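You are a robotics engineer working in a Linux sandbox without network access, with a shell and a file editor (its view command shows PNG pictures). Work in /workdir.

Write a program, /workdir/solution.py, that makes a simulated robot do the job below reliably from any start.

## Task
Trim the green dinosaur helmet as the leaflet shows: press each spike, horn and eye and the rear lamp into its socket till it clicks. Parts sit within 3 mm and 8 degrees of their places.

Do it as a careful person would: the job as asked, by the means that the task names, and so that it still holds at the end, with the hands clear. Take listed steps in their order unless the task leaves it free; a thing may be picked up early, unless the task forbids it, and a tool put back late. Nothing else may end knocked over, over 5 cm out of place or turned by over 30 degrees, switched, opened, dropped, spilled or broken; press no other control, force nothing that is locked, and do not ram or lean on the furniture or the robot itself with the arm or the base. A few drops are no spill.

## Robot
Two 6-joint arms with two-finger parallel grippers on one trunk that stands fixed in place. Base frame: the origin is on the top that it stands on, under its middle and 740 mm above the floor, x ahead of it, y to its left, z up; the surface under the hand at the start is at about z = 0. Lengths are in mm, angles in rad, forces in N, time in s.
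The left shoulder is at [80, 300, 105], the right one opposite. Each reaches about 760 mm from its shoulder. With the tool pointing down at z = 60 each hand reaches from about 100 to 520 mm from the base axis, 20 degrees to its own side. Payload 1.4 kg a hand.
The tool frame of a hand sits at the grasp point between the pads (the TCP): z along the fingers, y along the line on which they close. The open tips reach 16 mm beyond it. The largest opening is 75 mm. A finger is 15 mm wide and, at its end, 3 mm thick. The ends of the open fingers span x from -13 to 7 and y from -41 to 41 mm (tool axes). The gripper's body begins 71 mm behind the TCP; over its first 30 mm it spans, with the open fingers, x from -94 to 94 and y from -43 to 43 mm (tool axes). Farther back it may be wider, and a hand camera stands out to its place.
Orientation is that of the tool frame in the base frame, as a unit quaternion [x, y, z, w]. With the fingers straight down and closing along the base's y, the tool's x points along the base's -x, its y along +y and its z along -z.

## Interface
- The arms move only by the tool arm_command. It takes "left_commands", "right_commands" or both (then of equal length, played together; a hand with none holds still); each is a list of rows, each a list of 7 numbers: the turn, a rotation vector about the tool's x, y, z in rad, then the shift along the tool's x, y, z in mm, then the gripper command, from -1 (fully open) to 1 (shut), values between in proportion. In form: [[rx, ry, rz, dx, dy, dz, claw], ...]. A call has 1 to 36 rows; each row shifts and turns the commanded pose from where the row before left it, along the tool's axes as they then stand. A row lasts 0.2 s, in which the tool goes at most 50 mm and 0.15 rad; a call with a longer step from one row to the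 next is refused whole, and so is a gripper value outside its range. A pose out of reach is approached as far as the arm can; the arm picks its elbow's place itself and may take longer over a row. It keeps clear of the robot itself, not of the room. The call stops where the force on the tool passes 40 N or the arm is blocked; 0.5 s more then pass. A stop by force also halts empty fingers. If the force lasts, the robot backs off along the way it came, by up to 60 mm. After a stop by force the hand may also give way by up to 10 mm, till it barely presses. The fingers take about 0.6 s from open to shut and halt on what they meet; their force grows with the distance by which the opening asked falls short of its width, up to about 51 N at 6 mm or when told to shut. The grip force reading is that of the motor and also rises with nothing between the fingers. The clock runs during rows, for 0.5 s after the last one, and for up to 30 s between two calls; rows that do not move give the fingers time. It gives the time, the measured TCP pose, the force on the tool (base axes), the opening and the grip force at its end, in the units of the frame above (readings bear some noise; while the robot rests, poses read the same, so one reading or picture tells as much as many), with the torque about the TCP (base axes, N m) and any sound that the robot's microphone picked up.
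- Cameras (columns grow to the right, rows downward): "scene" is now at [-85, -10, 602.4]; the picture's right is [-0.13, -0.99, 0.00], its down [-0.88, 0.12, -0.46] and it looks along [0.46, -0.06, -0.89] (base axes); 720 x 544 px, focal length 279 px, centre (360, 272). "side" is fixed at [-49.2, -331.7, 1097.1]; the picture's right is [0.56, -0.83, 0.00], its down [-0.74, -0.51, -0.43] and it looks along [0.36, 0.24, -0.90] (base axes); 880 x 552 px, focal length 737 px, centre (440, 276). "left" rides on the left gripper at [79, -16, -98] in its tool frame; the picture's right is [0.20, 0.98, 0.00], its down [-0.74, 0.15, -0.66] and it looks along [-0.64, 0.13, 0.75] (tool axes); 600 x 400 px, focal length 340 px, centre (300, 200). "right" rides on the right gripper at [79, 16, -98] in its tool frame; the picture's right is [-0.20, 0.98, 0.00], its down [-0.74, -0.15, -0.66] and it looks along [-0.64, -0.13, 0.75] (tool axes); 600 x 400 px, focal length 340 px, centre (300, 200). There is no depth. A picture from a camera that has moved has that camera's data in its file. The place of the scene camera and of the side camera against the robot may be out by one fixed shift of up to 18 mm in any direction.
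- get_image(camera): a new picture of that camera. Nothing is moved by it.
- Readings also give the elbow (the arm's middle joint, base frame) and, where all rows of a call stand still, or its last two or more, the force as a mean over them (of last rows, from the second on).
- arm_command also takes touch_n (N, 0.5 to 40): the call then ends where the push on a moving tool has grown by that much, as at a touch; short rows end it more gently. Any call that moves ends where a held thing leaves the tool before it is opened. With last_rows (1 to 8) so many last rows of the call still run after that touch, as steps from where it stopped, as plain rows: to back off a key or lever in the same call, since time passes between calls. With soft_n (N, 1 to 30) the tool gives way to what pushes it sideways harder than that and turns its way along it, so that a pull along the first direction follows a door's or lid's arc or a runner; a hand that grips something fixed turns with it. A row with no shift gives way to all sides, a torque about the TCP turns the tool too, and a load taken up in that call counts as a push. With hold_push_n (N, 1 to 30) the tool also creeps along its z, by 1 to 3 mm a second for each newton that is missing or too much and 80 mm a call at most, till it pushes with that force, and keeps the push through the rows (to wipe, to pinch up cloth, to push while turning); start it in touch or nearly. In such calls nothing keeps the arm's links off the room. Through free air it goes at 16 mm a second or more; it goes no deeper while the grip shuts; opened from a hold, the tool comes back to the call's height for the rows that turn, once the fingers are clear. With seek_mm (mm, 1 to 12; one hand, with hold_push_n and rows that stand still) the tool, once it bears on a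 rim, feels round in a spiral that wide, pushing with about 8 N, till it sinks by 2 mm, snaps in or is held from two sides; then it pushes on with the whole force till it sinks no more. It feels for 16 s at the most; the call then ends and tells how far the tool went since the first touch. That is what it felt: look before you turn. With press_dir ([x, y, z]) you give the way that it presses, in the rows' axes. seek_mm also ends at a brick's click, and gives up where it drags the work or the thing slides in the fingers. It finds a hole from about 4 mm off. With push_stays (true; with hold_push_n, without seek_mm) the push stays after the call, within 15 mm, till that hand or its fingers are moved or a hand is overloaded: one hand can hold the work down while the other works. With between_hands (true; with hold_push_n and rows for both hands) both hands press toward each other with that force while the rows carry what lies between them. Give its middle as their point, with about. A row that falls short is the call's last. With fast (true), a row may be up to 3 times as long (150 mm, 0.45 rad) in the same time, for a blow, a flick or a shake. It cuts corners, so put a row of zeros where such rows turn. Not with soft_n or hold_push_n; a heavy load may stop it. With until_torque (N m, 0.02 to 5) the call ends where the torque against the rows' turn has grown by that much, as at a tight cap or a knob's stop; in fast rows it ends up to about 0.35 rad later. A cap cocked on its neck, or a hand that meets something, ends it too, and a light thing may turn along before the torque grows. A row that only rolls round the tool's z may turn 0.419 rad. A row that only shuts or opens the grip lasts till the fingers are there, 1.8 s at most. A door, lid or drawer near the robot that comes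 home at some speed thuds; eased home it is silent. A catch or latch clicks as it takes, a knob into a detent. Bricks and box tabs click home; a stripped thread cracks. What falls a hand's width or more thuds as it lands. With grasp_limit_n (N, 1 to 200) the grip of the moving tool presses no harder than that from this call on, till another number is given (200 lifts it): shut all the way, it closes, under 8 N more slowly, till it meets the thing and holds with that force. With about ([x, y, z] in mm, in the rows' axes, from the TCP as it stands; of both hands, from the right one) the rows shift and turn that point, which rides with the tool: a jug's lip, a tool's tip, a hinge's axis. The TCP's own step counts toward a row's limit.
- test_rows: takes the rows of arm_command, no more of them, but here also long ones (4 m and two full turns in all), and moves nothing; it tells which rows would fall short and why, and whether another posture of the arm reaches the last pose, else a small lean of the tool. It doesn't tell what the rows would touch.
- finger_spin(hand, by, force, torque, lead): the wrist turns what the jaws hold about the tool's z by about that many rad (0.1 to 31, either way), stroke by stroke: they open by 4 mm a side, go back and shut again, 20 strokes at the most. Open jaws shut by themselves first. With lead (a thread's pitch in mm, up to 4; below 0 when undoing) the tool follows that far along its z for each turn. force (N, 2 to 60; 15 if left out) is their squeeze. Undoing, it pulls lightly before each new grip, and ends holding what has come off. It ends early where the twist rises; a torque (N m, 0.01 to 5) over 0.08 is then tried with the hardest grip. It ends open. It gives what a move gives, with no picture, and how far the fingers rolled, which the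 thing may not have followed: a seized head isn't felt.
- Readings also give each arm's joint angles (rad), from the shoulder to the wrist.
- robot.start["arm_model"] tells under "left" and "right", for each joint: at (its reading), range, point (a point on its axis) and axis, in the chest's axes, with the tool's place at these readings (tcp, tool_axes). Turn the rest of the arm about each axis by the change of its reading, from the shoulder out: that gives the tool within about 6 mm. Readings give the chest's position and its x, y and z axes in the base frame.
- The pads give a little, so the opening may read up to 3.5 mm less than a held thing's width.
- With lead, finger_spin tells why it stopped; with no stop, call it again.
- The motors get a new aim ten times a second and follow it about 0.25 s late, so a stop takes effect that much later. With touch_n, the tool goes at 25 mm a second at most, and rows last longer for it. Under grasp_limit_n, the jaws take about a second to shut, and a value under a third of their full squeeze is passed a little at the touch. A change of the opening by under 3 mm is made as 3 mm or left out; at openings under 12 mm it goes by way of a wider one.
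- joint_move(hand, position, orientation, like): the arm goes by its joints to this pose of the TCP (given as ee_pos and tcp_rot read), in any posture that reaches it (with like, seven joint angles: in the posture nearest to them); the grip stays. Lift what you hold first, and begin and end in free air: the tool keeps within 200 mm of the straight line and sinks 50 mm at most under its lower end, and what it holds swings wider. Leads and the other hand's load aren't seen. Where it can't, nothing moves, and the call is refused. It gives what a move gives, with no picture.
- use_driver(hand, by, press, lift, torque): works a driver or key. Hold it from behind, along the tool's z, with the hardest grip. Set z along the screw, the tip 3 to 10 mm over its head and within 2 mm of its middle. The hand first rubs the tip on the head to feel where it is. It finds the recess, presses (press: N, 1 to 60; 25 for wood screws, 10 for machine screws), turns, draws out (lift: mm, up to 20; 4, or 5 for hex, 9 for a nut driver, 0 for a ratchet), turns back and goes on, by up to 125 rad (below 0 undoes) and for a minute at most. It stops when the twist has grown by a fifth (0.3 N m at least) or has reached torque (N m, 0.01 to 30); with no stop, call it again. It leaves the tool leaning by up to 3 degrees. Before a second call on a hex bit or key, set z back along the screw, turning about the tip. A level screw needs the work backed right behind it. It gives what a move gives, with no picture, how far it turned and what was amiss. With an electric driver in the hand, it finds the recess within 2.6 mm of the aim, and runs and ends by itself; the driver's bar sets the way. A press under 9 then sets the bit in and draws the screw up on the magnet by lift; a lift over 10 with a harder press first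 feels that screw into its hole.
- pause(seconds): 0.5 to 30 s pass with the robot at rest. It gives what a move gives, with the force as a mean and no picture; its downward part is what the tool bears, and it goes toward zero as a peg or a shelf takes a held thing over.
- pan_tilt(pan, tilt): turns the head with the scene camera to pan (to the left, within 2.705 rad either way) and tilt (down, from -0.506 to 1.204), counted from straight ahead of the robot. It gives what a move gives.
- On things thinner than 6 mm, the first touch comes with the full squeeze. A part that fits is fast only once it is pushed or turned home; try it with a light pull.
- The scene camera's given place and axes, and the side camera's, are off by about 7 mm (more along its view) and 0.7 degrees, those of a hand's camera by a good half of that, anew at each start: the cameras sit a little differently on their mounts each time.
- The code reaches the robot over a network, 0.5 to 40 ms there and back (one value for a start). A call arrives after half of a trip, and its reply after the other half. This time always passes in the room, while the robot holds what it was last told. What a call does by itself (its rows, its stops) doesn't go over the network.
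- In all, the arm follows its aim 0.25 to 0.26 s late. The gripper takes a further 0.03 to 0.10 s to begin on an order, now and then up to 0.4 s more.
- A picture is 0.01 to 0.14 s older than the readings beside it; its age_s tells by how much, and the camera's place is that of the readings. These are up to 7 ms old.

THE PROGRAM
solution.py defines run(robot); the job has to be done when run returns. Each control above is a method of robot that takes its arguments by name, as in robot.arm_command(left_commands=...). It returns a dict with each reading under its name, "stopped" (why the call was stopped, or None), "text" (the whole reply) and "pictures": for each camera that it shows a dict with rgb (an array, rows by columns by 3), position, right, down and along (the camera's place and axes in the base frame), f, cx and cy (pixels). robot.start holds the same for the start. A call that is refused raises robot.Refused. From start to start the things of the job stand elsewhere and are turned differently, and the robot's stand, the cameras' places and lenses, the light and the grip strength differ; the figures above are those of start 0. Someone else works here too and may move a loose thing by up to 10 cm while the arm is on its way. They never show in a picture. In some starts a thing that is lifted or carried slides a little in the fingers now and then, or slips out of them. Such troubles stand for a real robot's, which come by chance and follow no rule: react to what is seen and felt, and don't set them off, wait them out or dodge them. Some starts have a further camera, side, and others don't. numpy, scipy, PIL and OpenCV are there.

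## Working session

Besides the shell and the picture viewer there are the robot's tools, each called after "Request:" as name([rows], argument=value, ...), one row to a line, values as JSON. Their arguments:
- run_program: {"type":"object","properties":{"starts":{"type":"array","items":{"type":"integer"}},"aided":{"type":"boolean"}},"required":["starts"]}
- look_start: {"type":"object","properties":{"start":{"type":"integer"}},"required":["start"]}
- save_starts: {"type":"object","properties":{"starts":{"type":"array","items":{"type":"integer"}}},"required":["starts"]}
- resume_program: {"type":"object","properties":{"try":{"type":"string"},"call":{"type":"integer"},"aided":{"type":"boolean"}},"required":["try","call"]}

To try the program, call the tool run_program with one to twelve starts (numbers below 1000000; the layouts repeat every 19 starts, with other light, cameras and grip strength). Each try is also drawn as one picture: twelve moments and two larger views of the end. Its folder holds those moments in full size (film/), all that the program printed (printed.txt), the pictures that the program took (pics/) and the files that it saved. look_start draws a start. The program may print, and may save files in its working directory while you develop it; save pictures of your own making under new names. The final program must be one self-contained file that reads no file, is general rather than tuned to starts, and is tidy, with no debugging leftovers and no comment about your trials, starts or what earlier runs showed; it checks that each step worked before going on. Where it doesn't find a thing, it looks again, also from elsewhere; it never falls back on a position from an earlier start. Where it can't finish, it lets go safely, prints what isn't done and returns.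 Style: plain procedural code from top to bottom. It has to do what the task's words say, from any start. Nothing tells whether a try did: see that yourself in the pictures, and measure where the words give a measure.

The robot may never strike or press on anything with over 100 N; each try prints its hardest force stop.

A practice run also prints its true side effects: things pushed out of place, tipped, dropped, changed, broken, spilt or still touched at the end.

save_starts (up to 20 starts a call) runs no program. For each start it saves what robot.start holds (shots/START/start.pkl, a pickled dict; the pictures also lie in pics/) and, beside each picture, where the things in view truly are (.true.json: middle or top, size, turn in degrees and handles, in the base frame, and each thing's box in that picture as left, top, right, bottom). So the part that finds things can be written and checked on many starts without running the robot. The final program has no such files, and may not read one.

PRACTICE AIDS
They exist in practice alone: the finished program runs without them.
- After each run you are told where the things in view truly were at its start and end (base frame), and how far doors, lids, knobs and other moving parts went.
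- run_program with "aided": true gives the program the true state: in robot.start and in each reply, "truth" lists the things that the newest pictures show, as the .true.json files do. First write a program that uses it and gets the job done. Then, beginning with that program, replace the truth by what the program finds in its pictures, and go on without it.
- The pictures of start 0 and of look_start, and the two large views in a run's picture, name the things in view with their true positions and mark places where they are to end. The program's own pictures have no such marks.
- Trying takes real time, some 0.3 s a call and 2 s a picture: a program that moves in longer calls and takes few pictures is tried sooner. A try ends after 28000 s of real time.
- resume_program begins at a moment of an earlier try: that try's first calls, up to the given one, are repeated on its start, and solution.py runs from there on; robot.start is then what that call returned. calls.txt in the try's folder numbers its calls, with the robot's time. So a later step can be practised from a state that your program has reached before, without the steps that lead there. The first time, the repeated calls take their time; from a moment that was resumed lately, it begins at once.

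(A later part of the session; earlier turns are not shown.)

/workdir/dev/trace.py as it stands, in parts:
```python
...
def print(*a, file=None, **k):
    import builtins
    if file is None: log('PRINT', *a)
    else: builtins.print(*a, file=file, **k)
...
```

Request:
run_program(starts=[48,63,84,67,50,51,56,98,106,57,58,82])

```text
start 48: the program ran to its end; ended at 1776 s after 1116 calls; force stops 0; side effects: none; picture: runs/031_start48/film.png
truly, at the start (base frame, mm): small spike middle [373.0, 191.0, 6.0], turned -41.0 degrees; medium spike middle [178.0, -386.0, 6.0], turned 38.0 degrees; tall spike middle [408.0, -20.0, 33.0], turned -90.0 degrees; tall spike middle [333.0, -560.0, 33.0], turned -90.0 degrees; medium spike middle [246.0, 153.0, 6.0], turned 33.0 degrees; small spike middle [344.0, -359.0, 6.0], turned 169.0 degrees; dinosaur horn middle [433.0, 172.0, 25.0], turned 27.0 degrees; dinosaur horn middle [199.0, -541.0, 25.0], turned -168.0 degrees; dinosaur eye middle [459.0, -8.0, 16.0], turned -28.0 degrees; dinosaur eye middle [146.0, -279.0, 16.0], turned 39.0 degrees; rear lamp middle [165.0, 193.0, 15.0], turned 59.0 degrees; dinosaur helmet middle [370.0, -220.0, 78.0], turned -90.0 degrees; leaflet middle [639.0, -467.0, 133.0], turned -101.0 degrees
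truly, at the end (base frame, mm): small spike middle [439.0, -222.0, 130.0], turned -91.0 degrees; medium spike middle [409.0, -221.0, 147.0], turned -92.0 degrees; tall spike middle [375.0, -221.0, 157.0], turned -91.0 degrees; tall spike middle [339.0, -220.0, 154.0], turned -91.0 degrees; medium spike middle [307.0, -220.0, 138.0], turned -91.0 degrees; small spike middle [281.0, -220.0, 116.0], turned 89.0 degrees; dinosaur horn middle [328.0, -275.0, 133.0], turned -118.0 degrees; dinosaur horn middle [330.0, -165.0, 133.0], turned -57.0 degrees; dinosaur eye middle [280.0, -264.0, 93.0], turned -161.0 degrees; dinosaur eye middle [281.0, -175.0, 93.0], turned 27.0 degrees; rear lamp middle [464.0, -222.0, 103.0], turned 90.0 degrees; dinosaur helmet middle [369.0, -221.0, 78.0], turned -91.0 degrees; leaflet middle [639.0, -467.0, 133.0], turned -101.0 degrees
real 3439 sim 1776 clicked 11

start 63: the program ran to its end; ended at 1988 s after 1355 calls; force stops 0; side effects: none; picture: runs/031_start63/film.png
truly, at the start (base frame, mm): small spike middle [171.0, 222.0, 6.0], turned -138.0 degrees; medium spike middle [140.0, -591.0, 6.0], turned 118.0 degrees; tall spike middle [308.0, 30.0, 33.0], turned -90.0 degrees; tall spike middle [233.0, -510.0, 33.0], turned -90.0 degrees; medium spike middle [126.0, 142.0, 6.0], turned -62.0 degrees; small spike middle [280.0, -313.0, 6.0], turned 71.0 degrees; dinosaur horn middle [286.0, -23.0, 25.0], turned -135.0 degrees; dinosaur horn middle [188.0, -383.0, 25.0], turned -136.0 degrees; dinosaur eye middle [274.0, 220.0, 16.0], turned -158.0 degrees; dinosaur eye middle [74.0, -496.0, 16.0], turned 17.0 degrees; rear lamp middle [381.0, 159.0, 11.0], turned -104.0 degrees; dinosaur helmet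 middle [270.0, -170.0, 78.0], turned -90.0 degrees; leaflet middle [530.0, -474.0, 133.0], turned -95.0 degrees
truly, at the end (base frame, mm): small spike middle [181.0, -171.0, 116.0], turned 90.0 degrees; medium spike middle [207.0, -171.0, 138.0], turned 91.0 degrees; tall spike middle [274.0, -170.0, 157.0], turned -89.0 degrees; tall spike middle [239.0, -170.0, 154.0], turned -89.0 degrees; medium spike middle [309.0, -169.0, 147.0], turned -89.0 degrees; small spike middle [338.0, -169.0, 130.0], turned -89.0 degrees; dinosaur horn middle [228.0, -115.0, 133.0], turned -113.0 degrees; dinosaur horn middle [229.0, -225.0, 133.0], turned -115.0 degrees; dinosaur eye middle [180.0, -215.0, 93.0], turned -126.0 degrees; dinosaur eye middle [179.0, -126.0, 93.0], turned 107.0 degrees; rear lamp middle [364.0, -168.0, 103.0], turned -90.0 degrees; leaflet middle [530.0, -474.0, 133.0], turned -95.0 degrees
real 3736 sim 1988 clicked 11

start 84: the program ran to its end; ended at 1903 s after 1144 calls; force stops 0; side effects: none; picture: runs/031_start84/film.png
truly, at the start (base frame, mm): small spike middle [143.0, 234.0, 6.0], turned 130.0 degrees; medium spike middle [371.0, -369.0, 6.0], turned -105.0 degrees; tall spike middle [308.0, 80.0, 33.0], turned -90.0 degrees; tall spike middle [233.0, -460.0, 33.0], turned -90.0 degrees; medium spike middle [104.0, 16.0, 6.0], turned 119.0 degrees; small spike middle [289.0, -264.0, 6.0], turned 70.0 degrees; dinosaur horn middle [303.0, 330.0, 25.0], turned 123.0 degrees; dinosaur horn middle [168.0, -320.0, 9.0], turned 45.0 degrees; dinosaur eye middle [23.0, 106.0, 16.0], turned -146.0 degrees; dinosaur eye middle [188.0, -519.0, 16.0], turned 125.0 degrees; rear lamp middle [282.0, 23.0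, 19.0], turned -101.0 degrees; leaflet middle [540.0, -415.0, 133.0], turned -99.0 degrees; dinosaur helmet middle [270.0, -120.0, 78.0], turned -90.0 degrees
truly, at the end (base frame, mm): small spike middle [182.0, -122.0, 116.0], turned 91.0 degrees; medium spike middle [310.0, -120.0, 147.0], turned -89.0 degrees; tall spike middle [275.0, -120.0, 157.0], turned -89.0 degrees; tall spike middle [240.0, -121.0, 154.0], turned -89.0 degrees; medium spike middle [208.0, -122.0, 138.0], turned 91.0 degrees; small spike middle [339.0, -119.0, 130.0], turned -89.0 degrees; dinosaur horn middle [231.0, -176.0, 133.0], turned -2.0 degrees; dinosaur horn middle [228.0, -66.0, 133.0], turned 106.0 degrees; dinosaur eye middle [182.0, -167.0, 93.0], turned -157.0 degrees; dinosaur eye middle [180.0, -78.0, 93.0], turned -131.0 degrees; rear lamp middle [365.0, -118.0, 103.0], turned -89.0 degrees; leaflet middle [540.0, -415.0, 133.0], turned -99.0 degrees
real 3722 sim 1903 clicked 11

start 67: the program ran to its end; ended at 1563 s after 1045 calls; force stops 0; side effects: none; picture: runs/031_start67/film.png
truly, at the start (base frame, mm): small spike middle [373.0, 191.0, 6.0], turned -41.0 degrees; medium spike middle [178.0, -386.0, 6.0], turned 38.0 degrees; tall spike middle [408.0, -20.0, 33.0], turned -90.0 degrees; tall spike middle [333.0, -560.0, 33.0], turned -90.0 degrees; medium spike middle [246.0, 153.0, 6.0], turned 33.0 degrees; small spike middle [344.0, -359.0, 6.0], turned 169.0 degrees; dinosaur horn middle [433.0, 172.0, 25.0], turned 27.0 degrees; dinosaur horn middle [199.0, -541.0, 25.0], turned -168.0 degrees; dinosaur eye middle [459.0, -8.0, 16.0], turned -28.0 degrees; dinosaur eye middle [146.0, -279.0, 16.0], turned 39.0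 degrees; rear lamp middle [165.0, 193.0, 15.0], turned 59.0 degrees; dinosaur helmet middle [370.0, -220.0, 78.0], turned -90.0 degrees; leaflet middle [639.0, -467.0, 133.0], turned -101.0 degrees
truly, at the end (base frame, mm): small spike middle [439.0, -219.0, 130.0], turned -90.0 degrees; medium spike middle [409.0, -220.0, 147.0], turned -90.0 degrees; tall spike middle [375.0, -220.0, 157.0], turned -90.0 degrees; tall spike middle [339.0, -220.0, 154.0], turned -90.0 degrees; medium spike middle [307.0, -220.0, 138.0], turned -90.0 degrees; small spike middle [281.0, -221.0, 116.0], turned 91.0 degrees; dinosaur horn middle [328.0, -165.0, 133.0], turned -94.0 degrees; dinosaur horn middle [329.0, -275.0, 133.0], turned -171.0 degrees; dinosaur eye middle [280.0, -176.0, 93.0], turned 114.0 degrees; dinosaur eye middle [280.0, -265.0, 93.0], turned 130.0 degrees; rear lamp middle [464.0, -219.0, 103.0], turned 91.0 degrees; dinosaur helmet middle [369.0, -220.0, 78.0], turned -90.0 degrees; leaflet middle [639.0, -467.0, 133.0], turned -101.0 degrees
real 3096 sim 1563 clicked 11

start 50: the program ran to its end; ended at 1853 s after 1216 calls; force stops 0; side effects: none; picture: runs/031_start50/film.png
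truly, at the start (base frame, mm): small spike middle [409.0, 21.0, 6.0], turned -15.0 degrees; medium spike middle [458.0, -317.0, 6.0], turned -88.0 degrees; tall spike middle [408.0, 80.0, 33.0], turned -90.0 degrees; tall spike middle [333.0, -460.0, 33.0], turned -90.0 degrees; medium spike middle [354.0, 304.0, 6.0], turned -4.0 degrees; small spike middle [477.0, -484.0, 6.0], turned -116.0 degrees; dinosaur horn middle [504.0, 169.0, 9.0], turned -90.0 degrees; dinosaur eye middle [454.0, 276.0, 13.0], turned -35.0 degrees; dinosaur eye middle [484.0, -381.0, 16.0], turned 55.0 degrees; rear lamp middle [271.0, 80.0, 15.0], turned -135.0 degrees; leaflet middle [649.0, -293.0, 133.0], turned -99.0 degrees; dinosaur helmet middle [370.0, -120.0, 78.0], turned -90.0 degrees
truly, at the end (base frame, mm): small spike middle [439.0, -123.0, 130.0], turned -91.0 degrees; medium spike middle [307.0, -118.0, 138.0], turned 88.0 degrees; tall spike middle [375.0, -121.0, 157.0], turned -92.0 degrees; tall spike middle [339.0, -119.0, 154.0], turned -92.0 degrees; medium spike middle [409.0, -122.0, 147.0], turned -92.0 degrees; small spike middle [281.0, -117.0, 116.0], turned -92.0 degrees; dinosaur horn middle [331.0, -64.0, 133.0], turned -55.0 degrees; dinosaur horn middle [327.0, -174.0, 133.0], turned 147.0 degrees; dinosaur eye middle [282.0, -73.0, 93.0], turned -165.0 degrees; dinosaur eye middle [279.0, -161.0, 93.0], turned -59.0 degrees; rear lamp middle [465.0, -124.0, 103.0], turned 88.0 degrees
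real 3563 sim 1853 clicked 11

start 51: the program ran to its end; ended at 1585 s after 1056 calls; force stops 0; side effects: none; picture: runs/031_start51/film.png
truly, at the start (base frame, mm): small spike middle [190.0, 58.0, 6.0], turned 55.0 degrees; medium spike middle [472.0, -539.0, 6.0], turned -167.0 degrees; tall spike middle [408.0, 80.0, 33.0], turned -90.0 degrees; tall spike middle [333.0, -460.0, 33.0], turned -90.0 degrees; medium spike middle [206.0, 202.0, 6.0], turned 58.0 degrees; small spike middle [479.0, -427.0, 6.0], turned 8.0 degrees; dinosaur horn middle [392.0, 304.0, 9.0], turned -180.0 degrees; dinosaur horn middle [358.0, -267.0, 9.0], turned 122.0 degrees; dinosaur eye middle [461.0, 181.0, 16.0], turned -29.0 degrees; dinosaur eye middle [333.0, -255.0, 16.0], turned -99.0 degrees; rear lamp middle [121.0, 99.0, 15.0], turned 3.0 degrees; dinosaur helmet middle [370.0, -120.0, 78.0], turned -90.0 degrees; leaflet middle [651.0, -454.0, 133.0], turned -99.0 degrees
truly, at the end (base frame, mm): small spike middle [280.0, -120.0, 116.0], turned -90.0 degrees; medium spike middle [306.0, -120.0, 138.0], turned 90.0 degrees; tall spike middle [374.0, -120.0, 157.0], turned -91.0 degrees; tall spike middle [338.0, -120.0, 154.0], turned -91.0 degrees; medium spike middle [408.0, -121.0, 147.0], turned -91.0 degrees; small spike middle [438.0, -121.0, 130.0], turned -90.0 degrees; dinosaur horn middle [329.0, -65.0, 133.0], turned 79.0 degrees; dinosaur horn middle [328.0, -175.0, 133.0], turned 173.0 degrees; dinosaur eye middle [280.0, -75.0, 93.0], turned -47.0 degrees; dinosaur eye middle [279.0, -164.0, 93.0], turned 9.0 degrees; rear lamp middle [464.0, -121.0, 103.0], turned 89.0 degrees; leaflet middle [651.0, -454.0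, 133.0], turned -99.0 degrees
real 3109 sim 1585 clicked 11

start 56: the program ran to its end; ended at 1523 s after 998 calls; force stops 0; side effects: dino lamp is still touched; picture: runs/031_start56/film.png
truly, at the start (base frame, mm): small spike middle [139.0, 110.0, 6.0], turned 84.0 degrees; medium spike middle [467.0, -388.0, 6.0], turned -95.0 degrees; tall spike middle [408.0, -20.0, 33.0], turned -90.0 degrees; tall spike middle [333.0, -560.0, 33.0], turned -90.0 degrees; medium spike middle [256.0, 59.0, 6.0], turned 32.0 degrees; small spike middle [245.0, -611.0, 6.0], turned -170.0 degrees; dinosaur horn middle [482.0, 202.0, 25.0], turned 7.0 degrees; dinosaur horn middle [207.0, -274.0, 25.0], turned 91.0 degrees; dinosaur eye middle [491.0, 61.0, 16.0], turned 3.0 degrees; dinosaur eye middle [376.0, -355.0, 16.0], turned -106.0 degrees; rear lamp middle [170.0, 46.0, 15.0], turned 41.0 degrees; dinosaur helmet middle [370.0, -220.0, 78.0], turned -90.0 degrees; leaflet middle [618.0, -536.0, 133.0], turned -89.0 degrees
truly, at the end (base frame, mm): small spike middle [284.0, -218.0, 116.0], turned -90.0 degrees; medium spike middle [412.0, -220.0, 147.0], turned -92.0 degrees; tall spike middle [377.0, -220.0, 157.0], turned -91.0 degrees; tall spike middle [342.0, -219.0, 154.0], turned -91.0 degrees; medium spike middle [310.0, -219.0, 138.0], turned -91.0 degrees; small spike middle [441.0, -220.0, 130.0], turned -91.0 degrees; dinosaur horn middle [332.0, -164.0, 133.0], turned 125.0 degrees; dinosaur horn middle [331.0, -274.0, 133.0], turned -167.0 degrees; dinosaur eye middle [283.0, -174.0, 93.0], turned -133.0 degrees; dinosaur eye middle [282.0, -263.0, 93.0], turned 6.0 degrees; rear lamp middle [480.0, -213.0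, 117.0], turned 90.0 degrees; dinosaur helmet middle [372.0, -220.0, 78.0], turned -91.0 degrees; leaflet middle [618.0, -536.0, 133.0], turned -89.0 degrees
ValueError: Points cannot contain NaN
real 2936 sim 1523 clicked 10

start 98: the program ran to its end; ended at 1651 s after 1038 calls; force stops 0; side effects: none; picture: runs/031_start98/film.png
truly, at the start (base frame, mm): small spike middle [221.0, 59.0, 6.0], turned -177.0 degrees; medium spike middle [150.0, -227.0, 6.0], turned 62.0 degrees; tall spike middle [358.0, 30.0, 33.0], turned -90.0 degrees; tall spike middle [283.0, -510.0, 33.0], turned -90.0 degrees; medium spike middle [179.0, 13.0, 6.0], turned 81.0 degrees; small spike middle [365.0, -313.0, 6.0], turned -168.0 degrees; dinosaur horn middle [536.0, 80.0, 25.0], turned 178.0 degrees; dinosaur horn middle [161.0, -473.0, 25.0], turned 123.0 degrees; dinosaur eye middle [90.0, -53.0, 16.0], turned 40.0 degrees; dinosaur eye middle [282.0, -315.0, 16.0], turned -45.0 degrees; rear lamp middle [394.0, -32.0, 15.0], turned -162.0 degrees; dinosaur helmet middle [320.0, -170.0, 78.0], turned -90.0 degrees; leaflet middle [553.0, -517.0, 133.0], turned -105.0 degrees
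truly, at the end (base frame, mm): small spike middle [233.0, -175.0, 116.0], turned 92.0 degrees; medium spike middle [361.0, -170.0, 147.0], turned -88.0 degrees; tall spike middle [291.0, -173.0, 154.0], turned -88.0 degrees; tall spike middle [327.0, -171.0, 157.0], turned -88.0 degrees; medium spike middle [259.0, -174.0, 138.0], turned -88.0 degrees; small spike middle [391.0, -169.0, 130.0], turned -88.0 degrees; dinosaur horn middle [279.0, -118.0, 133.0], turned -110.0 degrees; dinosaur horn middle [283.0, -228.0, 133.0], turned -96.0 degrees; dinosaur eye middle [234.0, -219.0, 93.0], turned 65.0 degrees; dinosaur eye middle [231.0, -130.0, 93.0], turned 45.0 degrees; rear lamp middle [416.0, -168.0, 103.0], turned -88.0 degrees; leaflet middle [553.0, -517.0, 133.0], turned -105.0 degrees
real 3164 sim 1651 clicked 11

start 106: the program ran to its end; ended at 1579 s after 1027 calls; force stops 0; side effects: none; picture: runs/031_start106/film.png
truly, at the start (base frame, mm): small spike middle [180.0, 35.0, 6.0], turned -38.0 degrees; medium spike middle [406.0, -313.0, 6.0], turned -144.0 degrees; tall spike middle [358.0, 30.0, 33.0], turned -90.0 degrees; tall spike middle [283.0, -510.0, 33.0], turned -90.0 degrees; medium spike middle [450.0, 113.0, 6.0], turned 100.0 degrees; small spike middle [348.0, -614.0, 6.0], turned -165.0 degrees; dinosaur horn middle [319.0, -22.0, 25.0], turned 122.0 degrees; dinosaur horn middle [141.0, -286.0, 25.0], turned -152.0 degrees; dinosaur eye middle [219.0, 230.0, 16.0], turned -64.0 degrees; dinosaur eye middle [222.0, -593.0, 16.0], turned 54.0 degrees; rear lamp middle [256.0, -30.0, 11.0], turned -2.0 degrees; dinosaur helmet middle [320.0, -170.0, 78.0], turned -90.0 degrees; leaflet middle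 [593.0, -465.0, 133.0], turned -96.0 degrees
truly, at the end (base frame, mm): small spike middle [388.0, -174.0, 130.0], turned -92.0 degrees; medium spike middle [359.0, -173.0, 147.0], turned -92.0 degrees; tall spike middle [288.0, -170.0, 154.0], turned -91.0 degrees; tall spike middle [324.0, -171.0, 157.0], turned -91.0 degrees; medium spike middle [257.0, -169.0, 138.0], turned -92.0 degrees; small spike middle [231.0, -168.0, 116.0], turned 88.0 degrees; dinosaur horn middle [276.0, -225.0, 133.0], turned 120.0 degrees; dinosaur horn middle [280.0, -115.0, 133.0], turned 36.0 degrees; dinosaur eye middle [231.0, -124.0, 93.0], turned -54.0 degrees; dinosaur eye middle [228.0, -212.0, 93.0], turned -39.0 degrees; rear lamp middle [414.0, -174.0, 103.0], turned -92.0 degrees; leaflet middle [593.0, -465.0, 133.0], turned -96.0 degrees
real 3126 sim 1579 clicked 11

start 57: the program ran to its end; ended at 1746 s after 1197 calls; force stops 0; side effects: none; picture: runs/031_start57/film.png
truly, at the start (base frame, mm): small spike middle [209.0, 52.0, 6.0], turned -146.0 degrees; medium spike middle [483.0, -426.0, 6.0], turned -139.0 degrees; tall spike middle [408.0, 80.0, 33.0], turned -90.0 degrees; tall spike middle [333.0, -460.0, 33.0], turned -90.0 degrees; medium spike middle [229.0, 168.0, 6.0], turned -156.0 degrees; small spike middle [349.0, -539.0, 6.0], turned -91.0 degrees; dinosaur horn middle [351.0, 320.0, 25.0], turned -135.0 degrees; dinosaur horn middle [396.0, -596.0, 9.0], turned 42.0 degrees; dinosaur eye middle [460.0, 160.0, 16.0], turned -68.0 degrees; dinosaur eye middle [198.0, -202.0, 16.0], turned 125.0 degrees; rear lamp middle [585.0, 2.0, 15.0], turned -62.0 degrees; dinosaur helmet middle [370.0, -120.0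, 78.0], turned -90.0 degrees; leaflet middle [643.0, -367.0, 133.0], turned -96.0 degrees
truly, at the end (base frame, mm): small spike middle [281.0, -119.0, 116.0], turned -91.0 degrees; medium spike middle [307.0, -120.0, 138.0], turned 89.0 degrees; tall spike middle [375.0, -121.0, 157.0], turned -91.0 degrees; tall spike middle [339.0, -120.0, 154.0], turned -92.0 degrees; medium spike middle [409.0, -122.0, 147.0], turned -91.0 degrees; small spike middle [439.0, -122.0, 130.0], turned -91.0 degrees; dinosaur horn middle [330.0, -65.0, 133.0], turned 105.0 degrees; dinosaur horn middle [328.0, -175.0, 133.0], turned 108.0 degrees; dinosaur eye middle [281.0, -75.0, 93.0], turned -89.0 degrees; dinosaur eye middle [279.0, -164.0, 93.0], turned 87.0 degrees; rear lamp middle [464.0, -123.0, 103.0], turned -91.0 degrees
real 3438 sim 1746 clicked 11

start 58: the program ran to its end; ended at 4592 s after 2584 calls; force stops 0; side effects: none; picture: runs/031_start58/film.png
truly, at the start (base frame, mm): small spike middle [190.0, 186.0, 6.0], turned 51.0 degrees; medium spike middle [131.0, -372.0, 6.0], turned 68.0 degrees; tall spike middle [408.0, 80.0, 33.0], turned -90.0 degrees; tall spike middle [333.0, -460.0, 33.0], turned -90.0 degrees; medium spike middle [397.0, 315.0, 6.0], turned 51.0 degrees; small spike middle [384.0, -267.0, 6.0], turned -121.0 degrees; dinosaur horn middle [456.0, 112.0, 25.0], turned -53.0 degrees; dinosaur horn middle [391.0, -546.0, 9.0], turned -179.0 degrees; dinosaur eye middle [542.0, -12.0, 16.0], turned 165.0 degrees; dinosaur eye middle [263.0, -559.0, 16.0], turned -43.0 degrees; rear lamp middle [115.0, -43.0, 15.0], turned -65.0 degrees; dinosaur helmet middle [370.0, -120.0, 78.0], turned -90.0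 degrees; leaflet middle [630.0, -371.0, 133.0], turned -92.0 degrees
truly, at the end (base frame, mm): small spike middle [190.0, 186.0, 6.0], turned 51.0 degrees; medium spike middle [56.0, -385.0, 6.0], turned -174.0 degrees; tall spike middle [375.0, -121.0, 157.0], turned -91.0 degrees; tall spike middle [339.0, -121.0, 154.0], turned -91.0 degrees; medium spike middle [409.0, -121.0, 147.0], turned -91.0 degrees; small spike middle [384.0, -267.0, 6.0], turned -121.0 degrees; dinosaur horn middle [456.0, 112.0, 25.0], turned -53.0 degrees; dinosaur horn middle [391.0, -546.0, 9.0], turned -179.0 degrees; dinosaur eye middle [542.0, -12.0, 16.0], turned 165.0 degrees; dinosaur eye middle [263.0, -559.0, 16.0], turned -43.0 degrees; rear lamp middle [115.0, -43.0, 15.0], turned -65.0 degrees; leaflet middle [630.0, -371.0, 133.0], turned -92.0 degrees
real 5137 sim 4592 clicked 3

start 82: the program ran to its end; ended at 1885 s after 1178 calls; force stops 0; side effects: none; picture: runs/031_start82/film.png
truly, at the start (base frame, mm): small spike middle [171.0, 222.0, 6.0], turned -138.0 degrees; medium spike middle [140.0, -591.0, 6.0], turned 118.0 degrees; tall spike middle [308.0, 30.0, 33.0], turned -90.0 degrees; tall spike middle [233.0, -510.0, 33.0], turned -90.0 degrees; medium spike middle [126.0, 142.0, 6.0], turned -62.0 degrees; small spike middle [280.0, -313.0, 6.0], turned 71.0 degrees; dinosaur horn middle [286.0, -23.0, 25.0], turned -135.0 degrees; dinosaur eye middle [274.0, 220.0, 16.0], turned -158.0 degrees; dinosaur eye middle [74.0, -496.0, 16.0], turned 17.0 degrees; rear lamp middle [381.0, 159.0, 11.0], turned -104.0 degrees; dinosaur helmet middle [270.0, -170.0, 78.0], turned -90.0 degrees; leaflet middle [530.0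, -474.0, 133.0], turned -95.0 degrees
truly, at the end (base frame, mm): small spike middle [339.0, -171.0, 130.0], turned -90.0 degrees; medium spike middle [207.0, -169.0, 138.0], turned 89.0 degrees; tall spike middle [275.0, -170.0, 157.0], turned -91.0 degrees; tall spike middle [239.0, -170.0, 154.0], turned -91.0 degrees; medium spike middle [309.0, -171.0, 147.0], turned -92.0 degrees; small spike middle [181.0, -169.0, 116.0], turned 90.0 degrees; dinosaur horn middle [230.0, -115.0, 133.0], turned -126.0 degrees; dinosaur horn middle [228.0, -225.0, 133.0], turned -58.0 degrees; dinosaur eye middle [181.0, -124.0, 93.0], turned 141.0 degrees; dinosaur eye middle [179.0, -213.0, 93.0], turned -101.0 degrees; rear lamp middle [364.0, -172.0, 103.0], turned -91.0 degrees; leaflet middle [530.0, -474.0, 133.0], turned -95.0 degrees
real 3650 sim 1885 clicked 11
```

```bash
cd /workdir; tail -32 runs/031_start56/trace.txt | cut -c1-150 | grep -v "trace.py\|\^\^\|lambda"; echo ------; grep -n "PICK\|DELIV\|PRINT\|SETD\|inspect\|HEARD\|SHOVE\|shoved\|SETBACK" runs/031_start58/trace.txt | cut -c1-125 | sed -n '8,90p'
```

```text
  File "solution.py", line 2423, in _
    snap(cell, f'c{TR.calls}'); log('DELIVER', desc(plan)); old(cell, plan)
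  File "solution.py", line 2198, in deliver
    seat(cell, arm, station, goal)
  File "solution.py", line 2165, in seat
    watched = call_watcher(cell, arm, goal)
  File "solution.py", line 2023, in call_watcher
    watch, cost = watch_pose(cell, arm, goal)
  File "solution.py", line 2434, in _
    w, c = old(cell, arm, goal); log('  watch', f'{c:.1f}'); return w, c
  File "solution.py", line 2012, in watch_pose
    blockers = surroundings(cell, arm.held) + list(arm_in_sight(arm, joints_for(arm, tool)))
  File "solution.py", line 1091, in arm_in_sight
    return body(hand_shape(arm.opening), forward(arm, q)[0]), body(arm_body(arm, q, 0.0).shape[1:], np.eye(4))
  File "solution.py", line 476, in arm_body
    return body([solid(group.reshape(-1, 3)) for group in groups], np.eye(4))
  File "solution.py", line 176, in solid
    hull = ConvexHull(points)
  File "scipy/spatial/_qhull.pyx", line 2492, in scipy.spatial._qhull.ConvexHull.__init__
  File "scipy/spatial/_qhull.pyx", line 284, in scipy.spatial._qhull._Qhull.__init__
ValueError: Points cannot contain NaN

------
88:  255 #167 HEARD ['heard: snap']
92:  310 #184 inspect medium spike [ 129.6 -378.5    5.8] tilt 91 moved [ 1.4  4.2 -0.0]
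93:  310 #184 PICK medium spike right w29 p240 c4.3 ->T 29.2 [ 160.0 -150.8    6.0]
95:  324 #189 SETBACK the medium spike is not where it was
96:  324 #189 PRINT Trying again: the medium spike is not where it was
98:  337 #200 SETBACK the medium spike is not where it was
99:  337 #200 PRINT Trying again: the medium spike is not where it was
101:  356 #209 SETBACK a place is out of sight of both hands
103:  365 #214 SETBACK a place is out of sight of both hands
114:  432 #254 SETBACK a place is out of sight of both hands
117:  450 #264 SETBACK a place is out of sight of both hands
125:  525 #298 inspect medium spike [378.2 309.3   5.3] tilt 90 moved [-0.4 -0.4 -0.6]
126:  525 #298 PICK medium spike left w27 p90 c1.2 ->T 9.5 [180.0  90.8   6.0]
133:  549 #309 DELIVER medium spike left w27 p90 c1.2 ->T 10.0 [149.2  60.0   6.0]
138:  576 #326 inspect medium spike [148.2  60.5   6.1] tilt 91 moved [-1.1  0.8  2.2]
139:  576 #326 PICK medium spike left w27 p55 c2.2 ->H 6.2 [324.4 148.8  17.7]
144:  596 #338 DELIVER medium spike left w27 p55 c2.2 ->H 5.8 [324.4 148.8  17.7]
170:  634 #363 PICK medium spike right w12 p40 c0.1 ->S 0.8 [ 397.5 -120.6  136.8]
177:  654 #378 DELIVER medium spike right w12 p40 c0.1 ->S 2.2 [ 397.5 -120.6  136.8]
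203:  679 #400 HEARD ['heard: snap']
214:  754 #443 SETBACK a place is out of sight of both hands
219:  788 #461 SETBACK a place is out of sight of both hands
228:  850 #495 SETBACK a place is out of sight of both hands
230:  854 #498 SETBACK no loose medium spike was found
231:  854 #498 PRINT Trying again: no loose medium spike was found
242:  930 #542 SETBACK a place is out of sight of both hands
244:  938 #547 SETBACK a place is out of sight of both hands
255: 1005 #587 SETBACK a place is out of sight of both hands
257: 1009 #590 SETBACK no loose medium spike was found
258: 1009 #590 PRINT Trying again: no loose medium spike was found
261: 1029 #598 SETBACK a place is out of sight of both hands
270: 1073 #628 SETBACK a place is out of sight of both hands
279: 1132 #664 SETBACK a place is out of sight of both hands
283: 1157 #677 SETBACK no loose medium spike was found
284: 1157 #677 PRINT Trying again: no loose medium spike was found
291: 1204 #703 SETBACK a place is out of sight of both hands
294: 1220 #713 SETBACK a place is out of sight of both hands
296: 1228 #718 SETBACK a place is out of sight of both hands
305: 1305 #756 SETBACK a place is out of sight of both hands
309: 1330 #769 SETBACK no loose medium spike was found
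310: 1330 #769 PRINT Trying again: no loose medium spike was found
322: 1395 #810 SETBACK a place is out of sight of both hands
333: 1484 #854 SETBACK a place is out of sight of both hands
336: 1492 #860 SETBACK no loose medium spike was found
337: 1492 #860 PRINT Trying again: no loose medium spike was found
347: 1564 #900 SETBACK a place is out of sight of both hands
362: 1669 #954 SETBACK no loose medium spike was found
363: 1669 #954 PRINT Trying again: no loose medium spike was found
379: 1792 #1020 SETBACK a place is out of sight of both hands
384: 1817 #1036 SETBACK a place is out of sight of both hands
388: 1838 #1047 SETBACK no loose medium spike was found
389: 1838 #1047 PRINT Trying again: no loose medium spike was found
406: 1961 #1117 SETBACK a place is out of sight of both hands
415: 2030 #1150 SETBACK no loose medium spike was found
416: 2030 #1150 PRINT Trying again: no loose medium spike was found
426: 2106 #1193 SETBACK a place is out of sight of both hands
441: 2214 #1253 SETBACK no loose medium spike was found
442: 2214 #1253 PRINT Trying again: no loose medium spike was found
452: 2275 #1290 SETBACK a place is out of sight of both hands
454: 2285 #1295 SETBACK a place is out of sight of both hands
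465: 2362 #1337 SETBACK a place is out of sight of both hands
467: 2368 #1340 SETBACK no loose medium spike was found
468: 2368 #1340 PRINT Trying again: no loose medium spike was found
480: 2438 #1383 SETBACK a place is out of sight of both hands
486: 2482 #1408 SETBACK a place is out of sight of both hands
494: 2537 #1439 SETBACK no loose medium spike was found
495: 2537 #1439 PRINT Trying again: no loose medium spike was found
505: 2607 #1477 SETBACK a place is out of sight of both hands
507: 2618 #1482 SETBACK a place is out of sight of both hands
513: 2653 #1503 SETBACK a place is out of sight of both hands
520: 2695 #1527 SETBACK no loose medium spike was found
521: 2695 #1527 PRINT Trying again: no loose medium spike was found
530: 2768 #1565 SETBACK a place is out of sight of both hands
546: 2885 #1630 SETBACK no loose medium spike was found
547: 2885 #1630 PRINT Trying again: no loose medium spike was found
556: 2947 #1662 SETBACK a place is out of sight of both hands
559: 2969 #1672 SETBACK a place is out of sight of both hands
573: 3062 #1728 SETBACK no loose medium spike was found
574: 3062 #1728 PRINT Trying again: no loose medium spike was found
584: 3130 #1767 SETBACK a place is out of sight of both hands
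586: 3141 #1772 SETBACK a place is out of sight of both hands
597: 3224 #1818 SETBACK a place is out of sight of both hands
599: 3232 #1821 SETBACK no loose medium spike was found
```

```bash
cd /workdir; python dev/sm.py 031 | cut -c1-260
```

```text
== 48 real 3439 sim 1776 clicked 11 taps 111211111224221
   #681 horn R w19 p45 c0.2 #697 ->S !#750 horn is not where it was [2]
   #872 eye L w27 p50 c0.7 !#884 fingers do not get down beside eye 
   #1071 lamp L w22 p85 c1.0 #1084 ->S !#1108 L arm was stopped: stopped in row 6 (L hand): arm was blocked; command [1]
== 50 real 3563 sim 1853 clicked 11 taps 111112211111113
== 51 real 3109 sim 1585 clicked 11 taps 111111114311112
== 56 real 2936 sim 1523 clicked 10 taps 111112121211211
   #184 medium R w27 p290 c1.3 !#191 medium is not where it was 
   #715 horn L w19 p0 c0.0 #725 ->S !#755 HEARD ['heard: thud'] !#757 horn has L its socket [1]
   #981 lamp L w22 p85 c1.0 #994 ->S !#998 Traceback (most recent call last): 
     File "solution.py", line 2471, in run 
       try: _run(Spy(robot)) 
            ~~~~^^^^^^^^^^^^ 
     File "solution.py", line 2339, in run 
       if not fit_kind(cell, kind): 
              ~~~~~~~~^^^^^^^^^^^^ 
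     File "solution.py", line 2307, in fit_kind 
       move_part(cell, part, socket) 
       ~~~~~~~~~^^^^^^^^^^^^^^^^^^^^ 
     File "solution.py", line 2272, in move_part 
       deliver(cell, plan) 
       ~~~~~~~^^^^^^^^^^^^ 
     File "solution.py", line 2365, in <lambda> 
       old = G_[name]; G_[name] = lambda *a, **k: fn(old, *a, **k) 
                                                  ~~^^^^^^^^^^^^^^ 
     File "solution.py", line 2423, in _ 
       snap(cell, f'c{TR.calls}'); log('DELIVER', desc(plan)); old(cell, plan) 
                                                               ~~~^^^^^^^^^^^^ 
     File "solution.py", line 2198, in deliver 
       seat(cell, arm, station, goal) 
       ~~~~^^^^^^^^^^^^^^^^^^^^^^^^^^ 
     File "solution.py", line 2165, in seat 
       watched = call_watcher(cell, arm, goal) 
     File "solution.py", line 2023, in call_watcher 
       watch, cost = watch_pose(cell, arm, goal) 
                     ~~~~~~~~~~^^^^^^^^^^^^^^^^^ 
     File "solution.py", line 2365, in <lambda> 
       old = G_[name]; G_[name] = lambda *a, **k: fn(old, *a, **k) 
                                                  ~~^^^^^^^^^^^^^^ 
     File "solution.py", line 2434, in _ 
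       w, c = old(cell, arm, goal); log('  watch', f'{c:.1f}'); return w, c 
              ~~~^^^^^^^^^^^^^^^^^ 
     File "solution.py", line 2012, in watch_pose 
       blockers = surroundings(cell, arm.held) + list(arm_in_sight(arm, joints_for(arm, tool))) 
                                                      ~~~~~~~~~~~~^^^^^^^^^^^^^^^^^^^^^^^^^^^^ 
     File "solution.py", line 1091, in arm_in_sight 
       return body(hand_shape(arm.opening), forward(arm, q)[0]), body(arm_body(arm, q, 0.0).shape[1:], np.eye(4)) 
                                                                      ~~~~~~~~^^^^^^^^^^^^^ 
     File "solution.py", line 476, in arm_body 
       return body([solid(group.reshape(-1, 3)) for group in groups], np.eye(4)) 
                    ~~~~~^^^^^^^^^^^^^^^^^^^^^^ 
     File "solution.py", line 176, in solid 
       hull = ConvexHull(points) 
     File "scipy/spatial/_qhull.pyx", line 2492, in scipy.spatial._qhull.ConvexHull.__init__ 
     File "scipy/spatial/_qhull.pyx", line 284, in scipy.spatial._qhull._Qhull.__init__ 
   ValueError: Points cannot contain NaN 
    
== 57 real 3438 sim 1746 clicked 11 taps 1112111112312112111
   #469 small L w12 p10 c0.0 #484 ->H !#489 no free way for R arm [1]
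   #815 horn L w19 p0 c0.0 #828 ->S !#883 horn is not where it was [1]
== 58 real 5137 sim 4592 clicked 3 taps 1111
   #184 medium R w29 p240 c4.3 !#189 medium is not where it was !#209 a place is out of sight of both hands 
   #363 medium R w12 p40 c0.1 #378 ->S !#443 a place is out of sight of both hands !#498 no loose medium was found [1]
== 63 real 3736 sim 1988 clicked 11 taps 11111121123199326
   #776 eye L w27 p50 c0.0 !#787 SETDOWN 
   #805 eye L w27 p65 c0.7 #815 ->S !#917 peg did not find its hole [10]
   #922 again #922 ->S !#1021 peg did not find its hole [10]
   #1074 eye L w27 p65 c0.5 #1085 ->S !#1125 L arm was stopped: stopped in row 3 (L hand): arm was blocked; command [3]
   #1207 lamp L w28 p45 c2.0 !#1213 lamp is not where it was 
   #1254 lamp L w22 p70 c1.5 #1265 ->S [6]
== 67 real 3096 sim 1563 clicked 11 taps 11111112111114
   #221 medium L w27 p-45 c2.0 #232 ->H !#246 L arm was stopped: stopped in row 1 (L hand): held thing L tool; comma 
   #304 medium R w12 p10 c0.0 !#317 fingers do not get down beside medium 
   #810 eye R w27 p-35 c0.3 !#814 R arm would fall short 
   #814 eye R w27 p-35 c0.2 !#815 R arm would fall short 
   #869 eye R w27 p25 c0.5 #882 ->S !#888 L arm would fall short [1]
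   #964 lamp L w22 p85 c1.0 #977 ->S !#1037 L arm was stopped: stopped in row 6 (L hand): arm was blocked; command [4]
== 82 real 3650 sim 1885 clicked 11 taps 111112111111811
   #549 small R w27 p-45 c2.3 #564 ->H !#584 R arm fell short [1]
   #745 eye R w27 p-45 c0.2 !#755 fingers do not get down beside eye 
   #763 eye R w27 p-45 c0.2 !#774 fingers do not get down beside eye 
   #782 eye R w27 p-45 c0.0 !#792 fingers do not get down beside eye 
   #843 eye L w27 p70 c0.7 #853 ->S !#933 L arm was stopped: stopped in row 3 (L hand): arm was blocked; command [8]
   #997 lamp L w28 p45 c2.0 #1009 ->T !#1011 L arm would fall short 
   #1011 again #1011 ->T !#1012 L arm would fall short 
   #1012 again #1012 ->T !#1013 L arm would fall short !#1013 SETDOWN 
   #1070 lamp L w41 p110 c0.3 #1084 ->T !#1096 L arm would fall short 
   #1103 lamp L w28 p45 c2.0 #1114 ->T !#1116 L arm would fall short 
== 84 real 3722 sim 1903 clicked 11 taps 1111111111111211
   #194 medium R w27 p90 c1.2 !#198 medium is not where it was 
   #293 medium R w12 p35 c0.0 !#304 fingers do not get down beside medium 
   #594 small R w27 p110 c1.3 #604 ->T !#607 R arm was stopped: stopped in row 29 (R hand): held thing L tool; comm 
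   #738 horn R w19 p60 c0.6 #752 ->S !#792 horn is not where it was !#795 a place is out of sight of both hands [1]
   #994 eye R w27 p30 c0.3 !#1002 eye is not where it was 
== 98 real 3164 sim 1651 clicked 11 taps 1111112111111111
   #309 medium L w27 p-40 c2.0 #322 ->H !#325 HEARD ['heard: thud'] !#325 L arm was stopped: stopped in row 9 (L hand): held thing L tool; comma 
   #371 medium L w27 p-45 c2.0 #382 ->H !#383 L arm was stopped: stopped in row 3 (L hand): held thing L tool; comma 
   #954 lamp R w22 p-40 c1.7 !#959 lamp is not where it was 
   #996 lamp L w22 p80 c1.3 #1006 ->S !#1030 L arm was stopped: stopped in row 3 (L hand): arm was blocked; command [1]
== 106 real 3126 sim 1579 clicked 11 taps 1111111111111213
   #478 small R w27 p-45 c2.3 #492 ->H !#506 R arm fell short [1]
   #678 horn R w19 p-5 c0.6 #691 ->S !#735 SHOVE horn [ 138.5 -286.0   11.0] [1]
```

```bash
cd /workdir; ls runs/031_start58/film; sed -n 89,104p runs/031_start58/trace.txt | cut -c1-140; python - <<'E'
import cv2,glob,numpy as np,re
d='runs/031_start58'
ov=[int(x) for l in open(d+'/trace.txt').read().split('\n')[89:99] for x in re.findall(r'ov(\d+)',l)]
print(ov)
ims=[cv2.imread(glob.glob(f'{d}/ov/{n:03d}_*')[0]) for n in ov[:3]]
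f=sorted(glob.glob(d+'/film/*'))
a=cv2.imread(d+'/film.png')[600:,:640]
print(f[-1],cv2.imread(f[-1]).shape)
ims=[cv2.resize(i,(600,400)) for i in ims+[a]]
cv2.imwrite('v/a.jpg',np.vstack([np.hstack(ims[:2]),np.hstack(ims[2:4])]))
E
```

```text
00_0s.png
01_81s.png
02_212s.png
03_450s.png
04_871s.png
05_1199s.png
06_1478s.png
07_2039s.png
08_2786s.png
09_3428s.png
10_4005s.png
11_4592s.png
  255 #167   push F 20.4 side 1.1 depth -1.2 side 0.5 turn 0.2 w11.2 CLICK
  256 #168   OPEN tip 7.4 clicked
  310 #184  examine medium spike 0.74 [ 129.6 -378.5    5.8] ov39
  310 #184 inspect medium spike [ 129.6 -378.5    5.8] tilt 91 moved [ 1.4  4.2 -0.0]
  310 #184 PICK medium spike right w29 p240 c4.3 ->T 29.2 [ 160.0 -150.8    6.0]
  324 #189  anchor orange 0.02/80 hand [0.0 0.0 0.0][0.0 0.0 0.0] thing [0.0 0.0 0.0][0.0 0.0 0.0] ov40
  324 #189 SETBACK the medium spike is not where it was
  324 #189 PRINT Trying again: the medium spike is not where it was
  337 #200  examine medium spike 0.04 [ 120.1 -377.3   18.0] ov41
  337 #200 SETBACK the medium spike is not where it was
  337 #200 PRINT Trying again: the medium spike is not where it was
  350 #207 search [ 175.0 -405.0   24.0]
  356 #209 SETBACK a place is out of sight of both hands
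  360 #212 search [ 235.0 -390.0   24.0]
  365 #214 SETBACK a place is out of sight of both hands
  369 #217 search [ 145.0 -615.0   24.0]
[39, 40, 41]
runs/031_start58/film/11_4592s.png (400, 640, 3)
```

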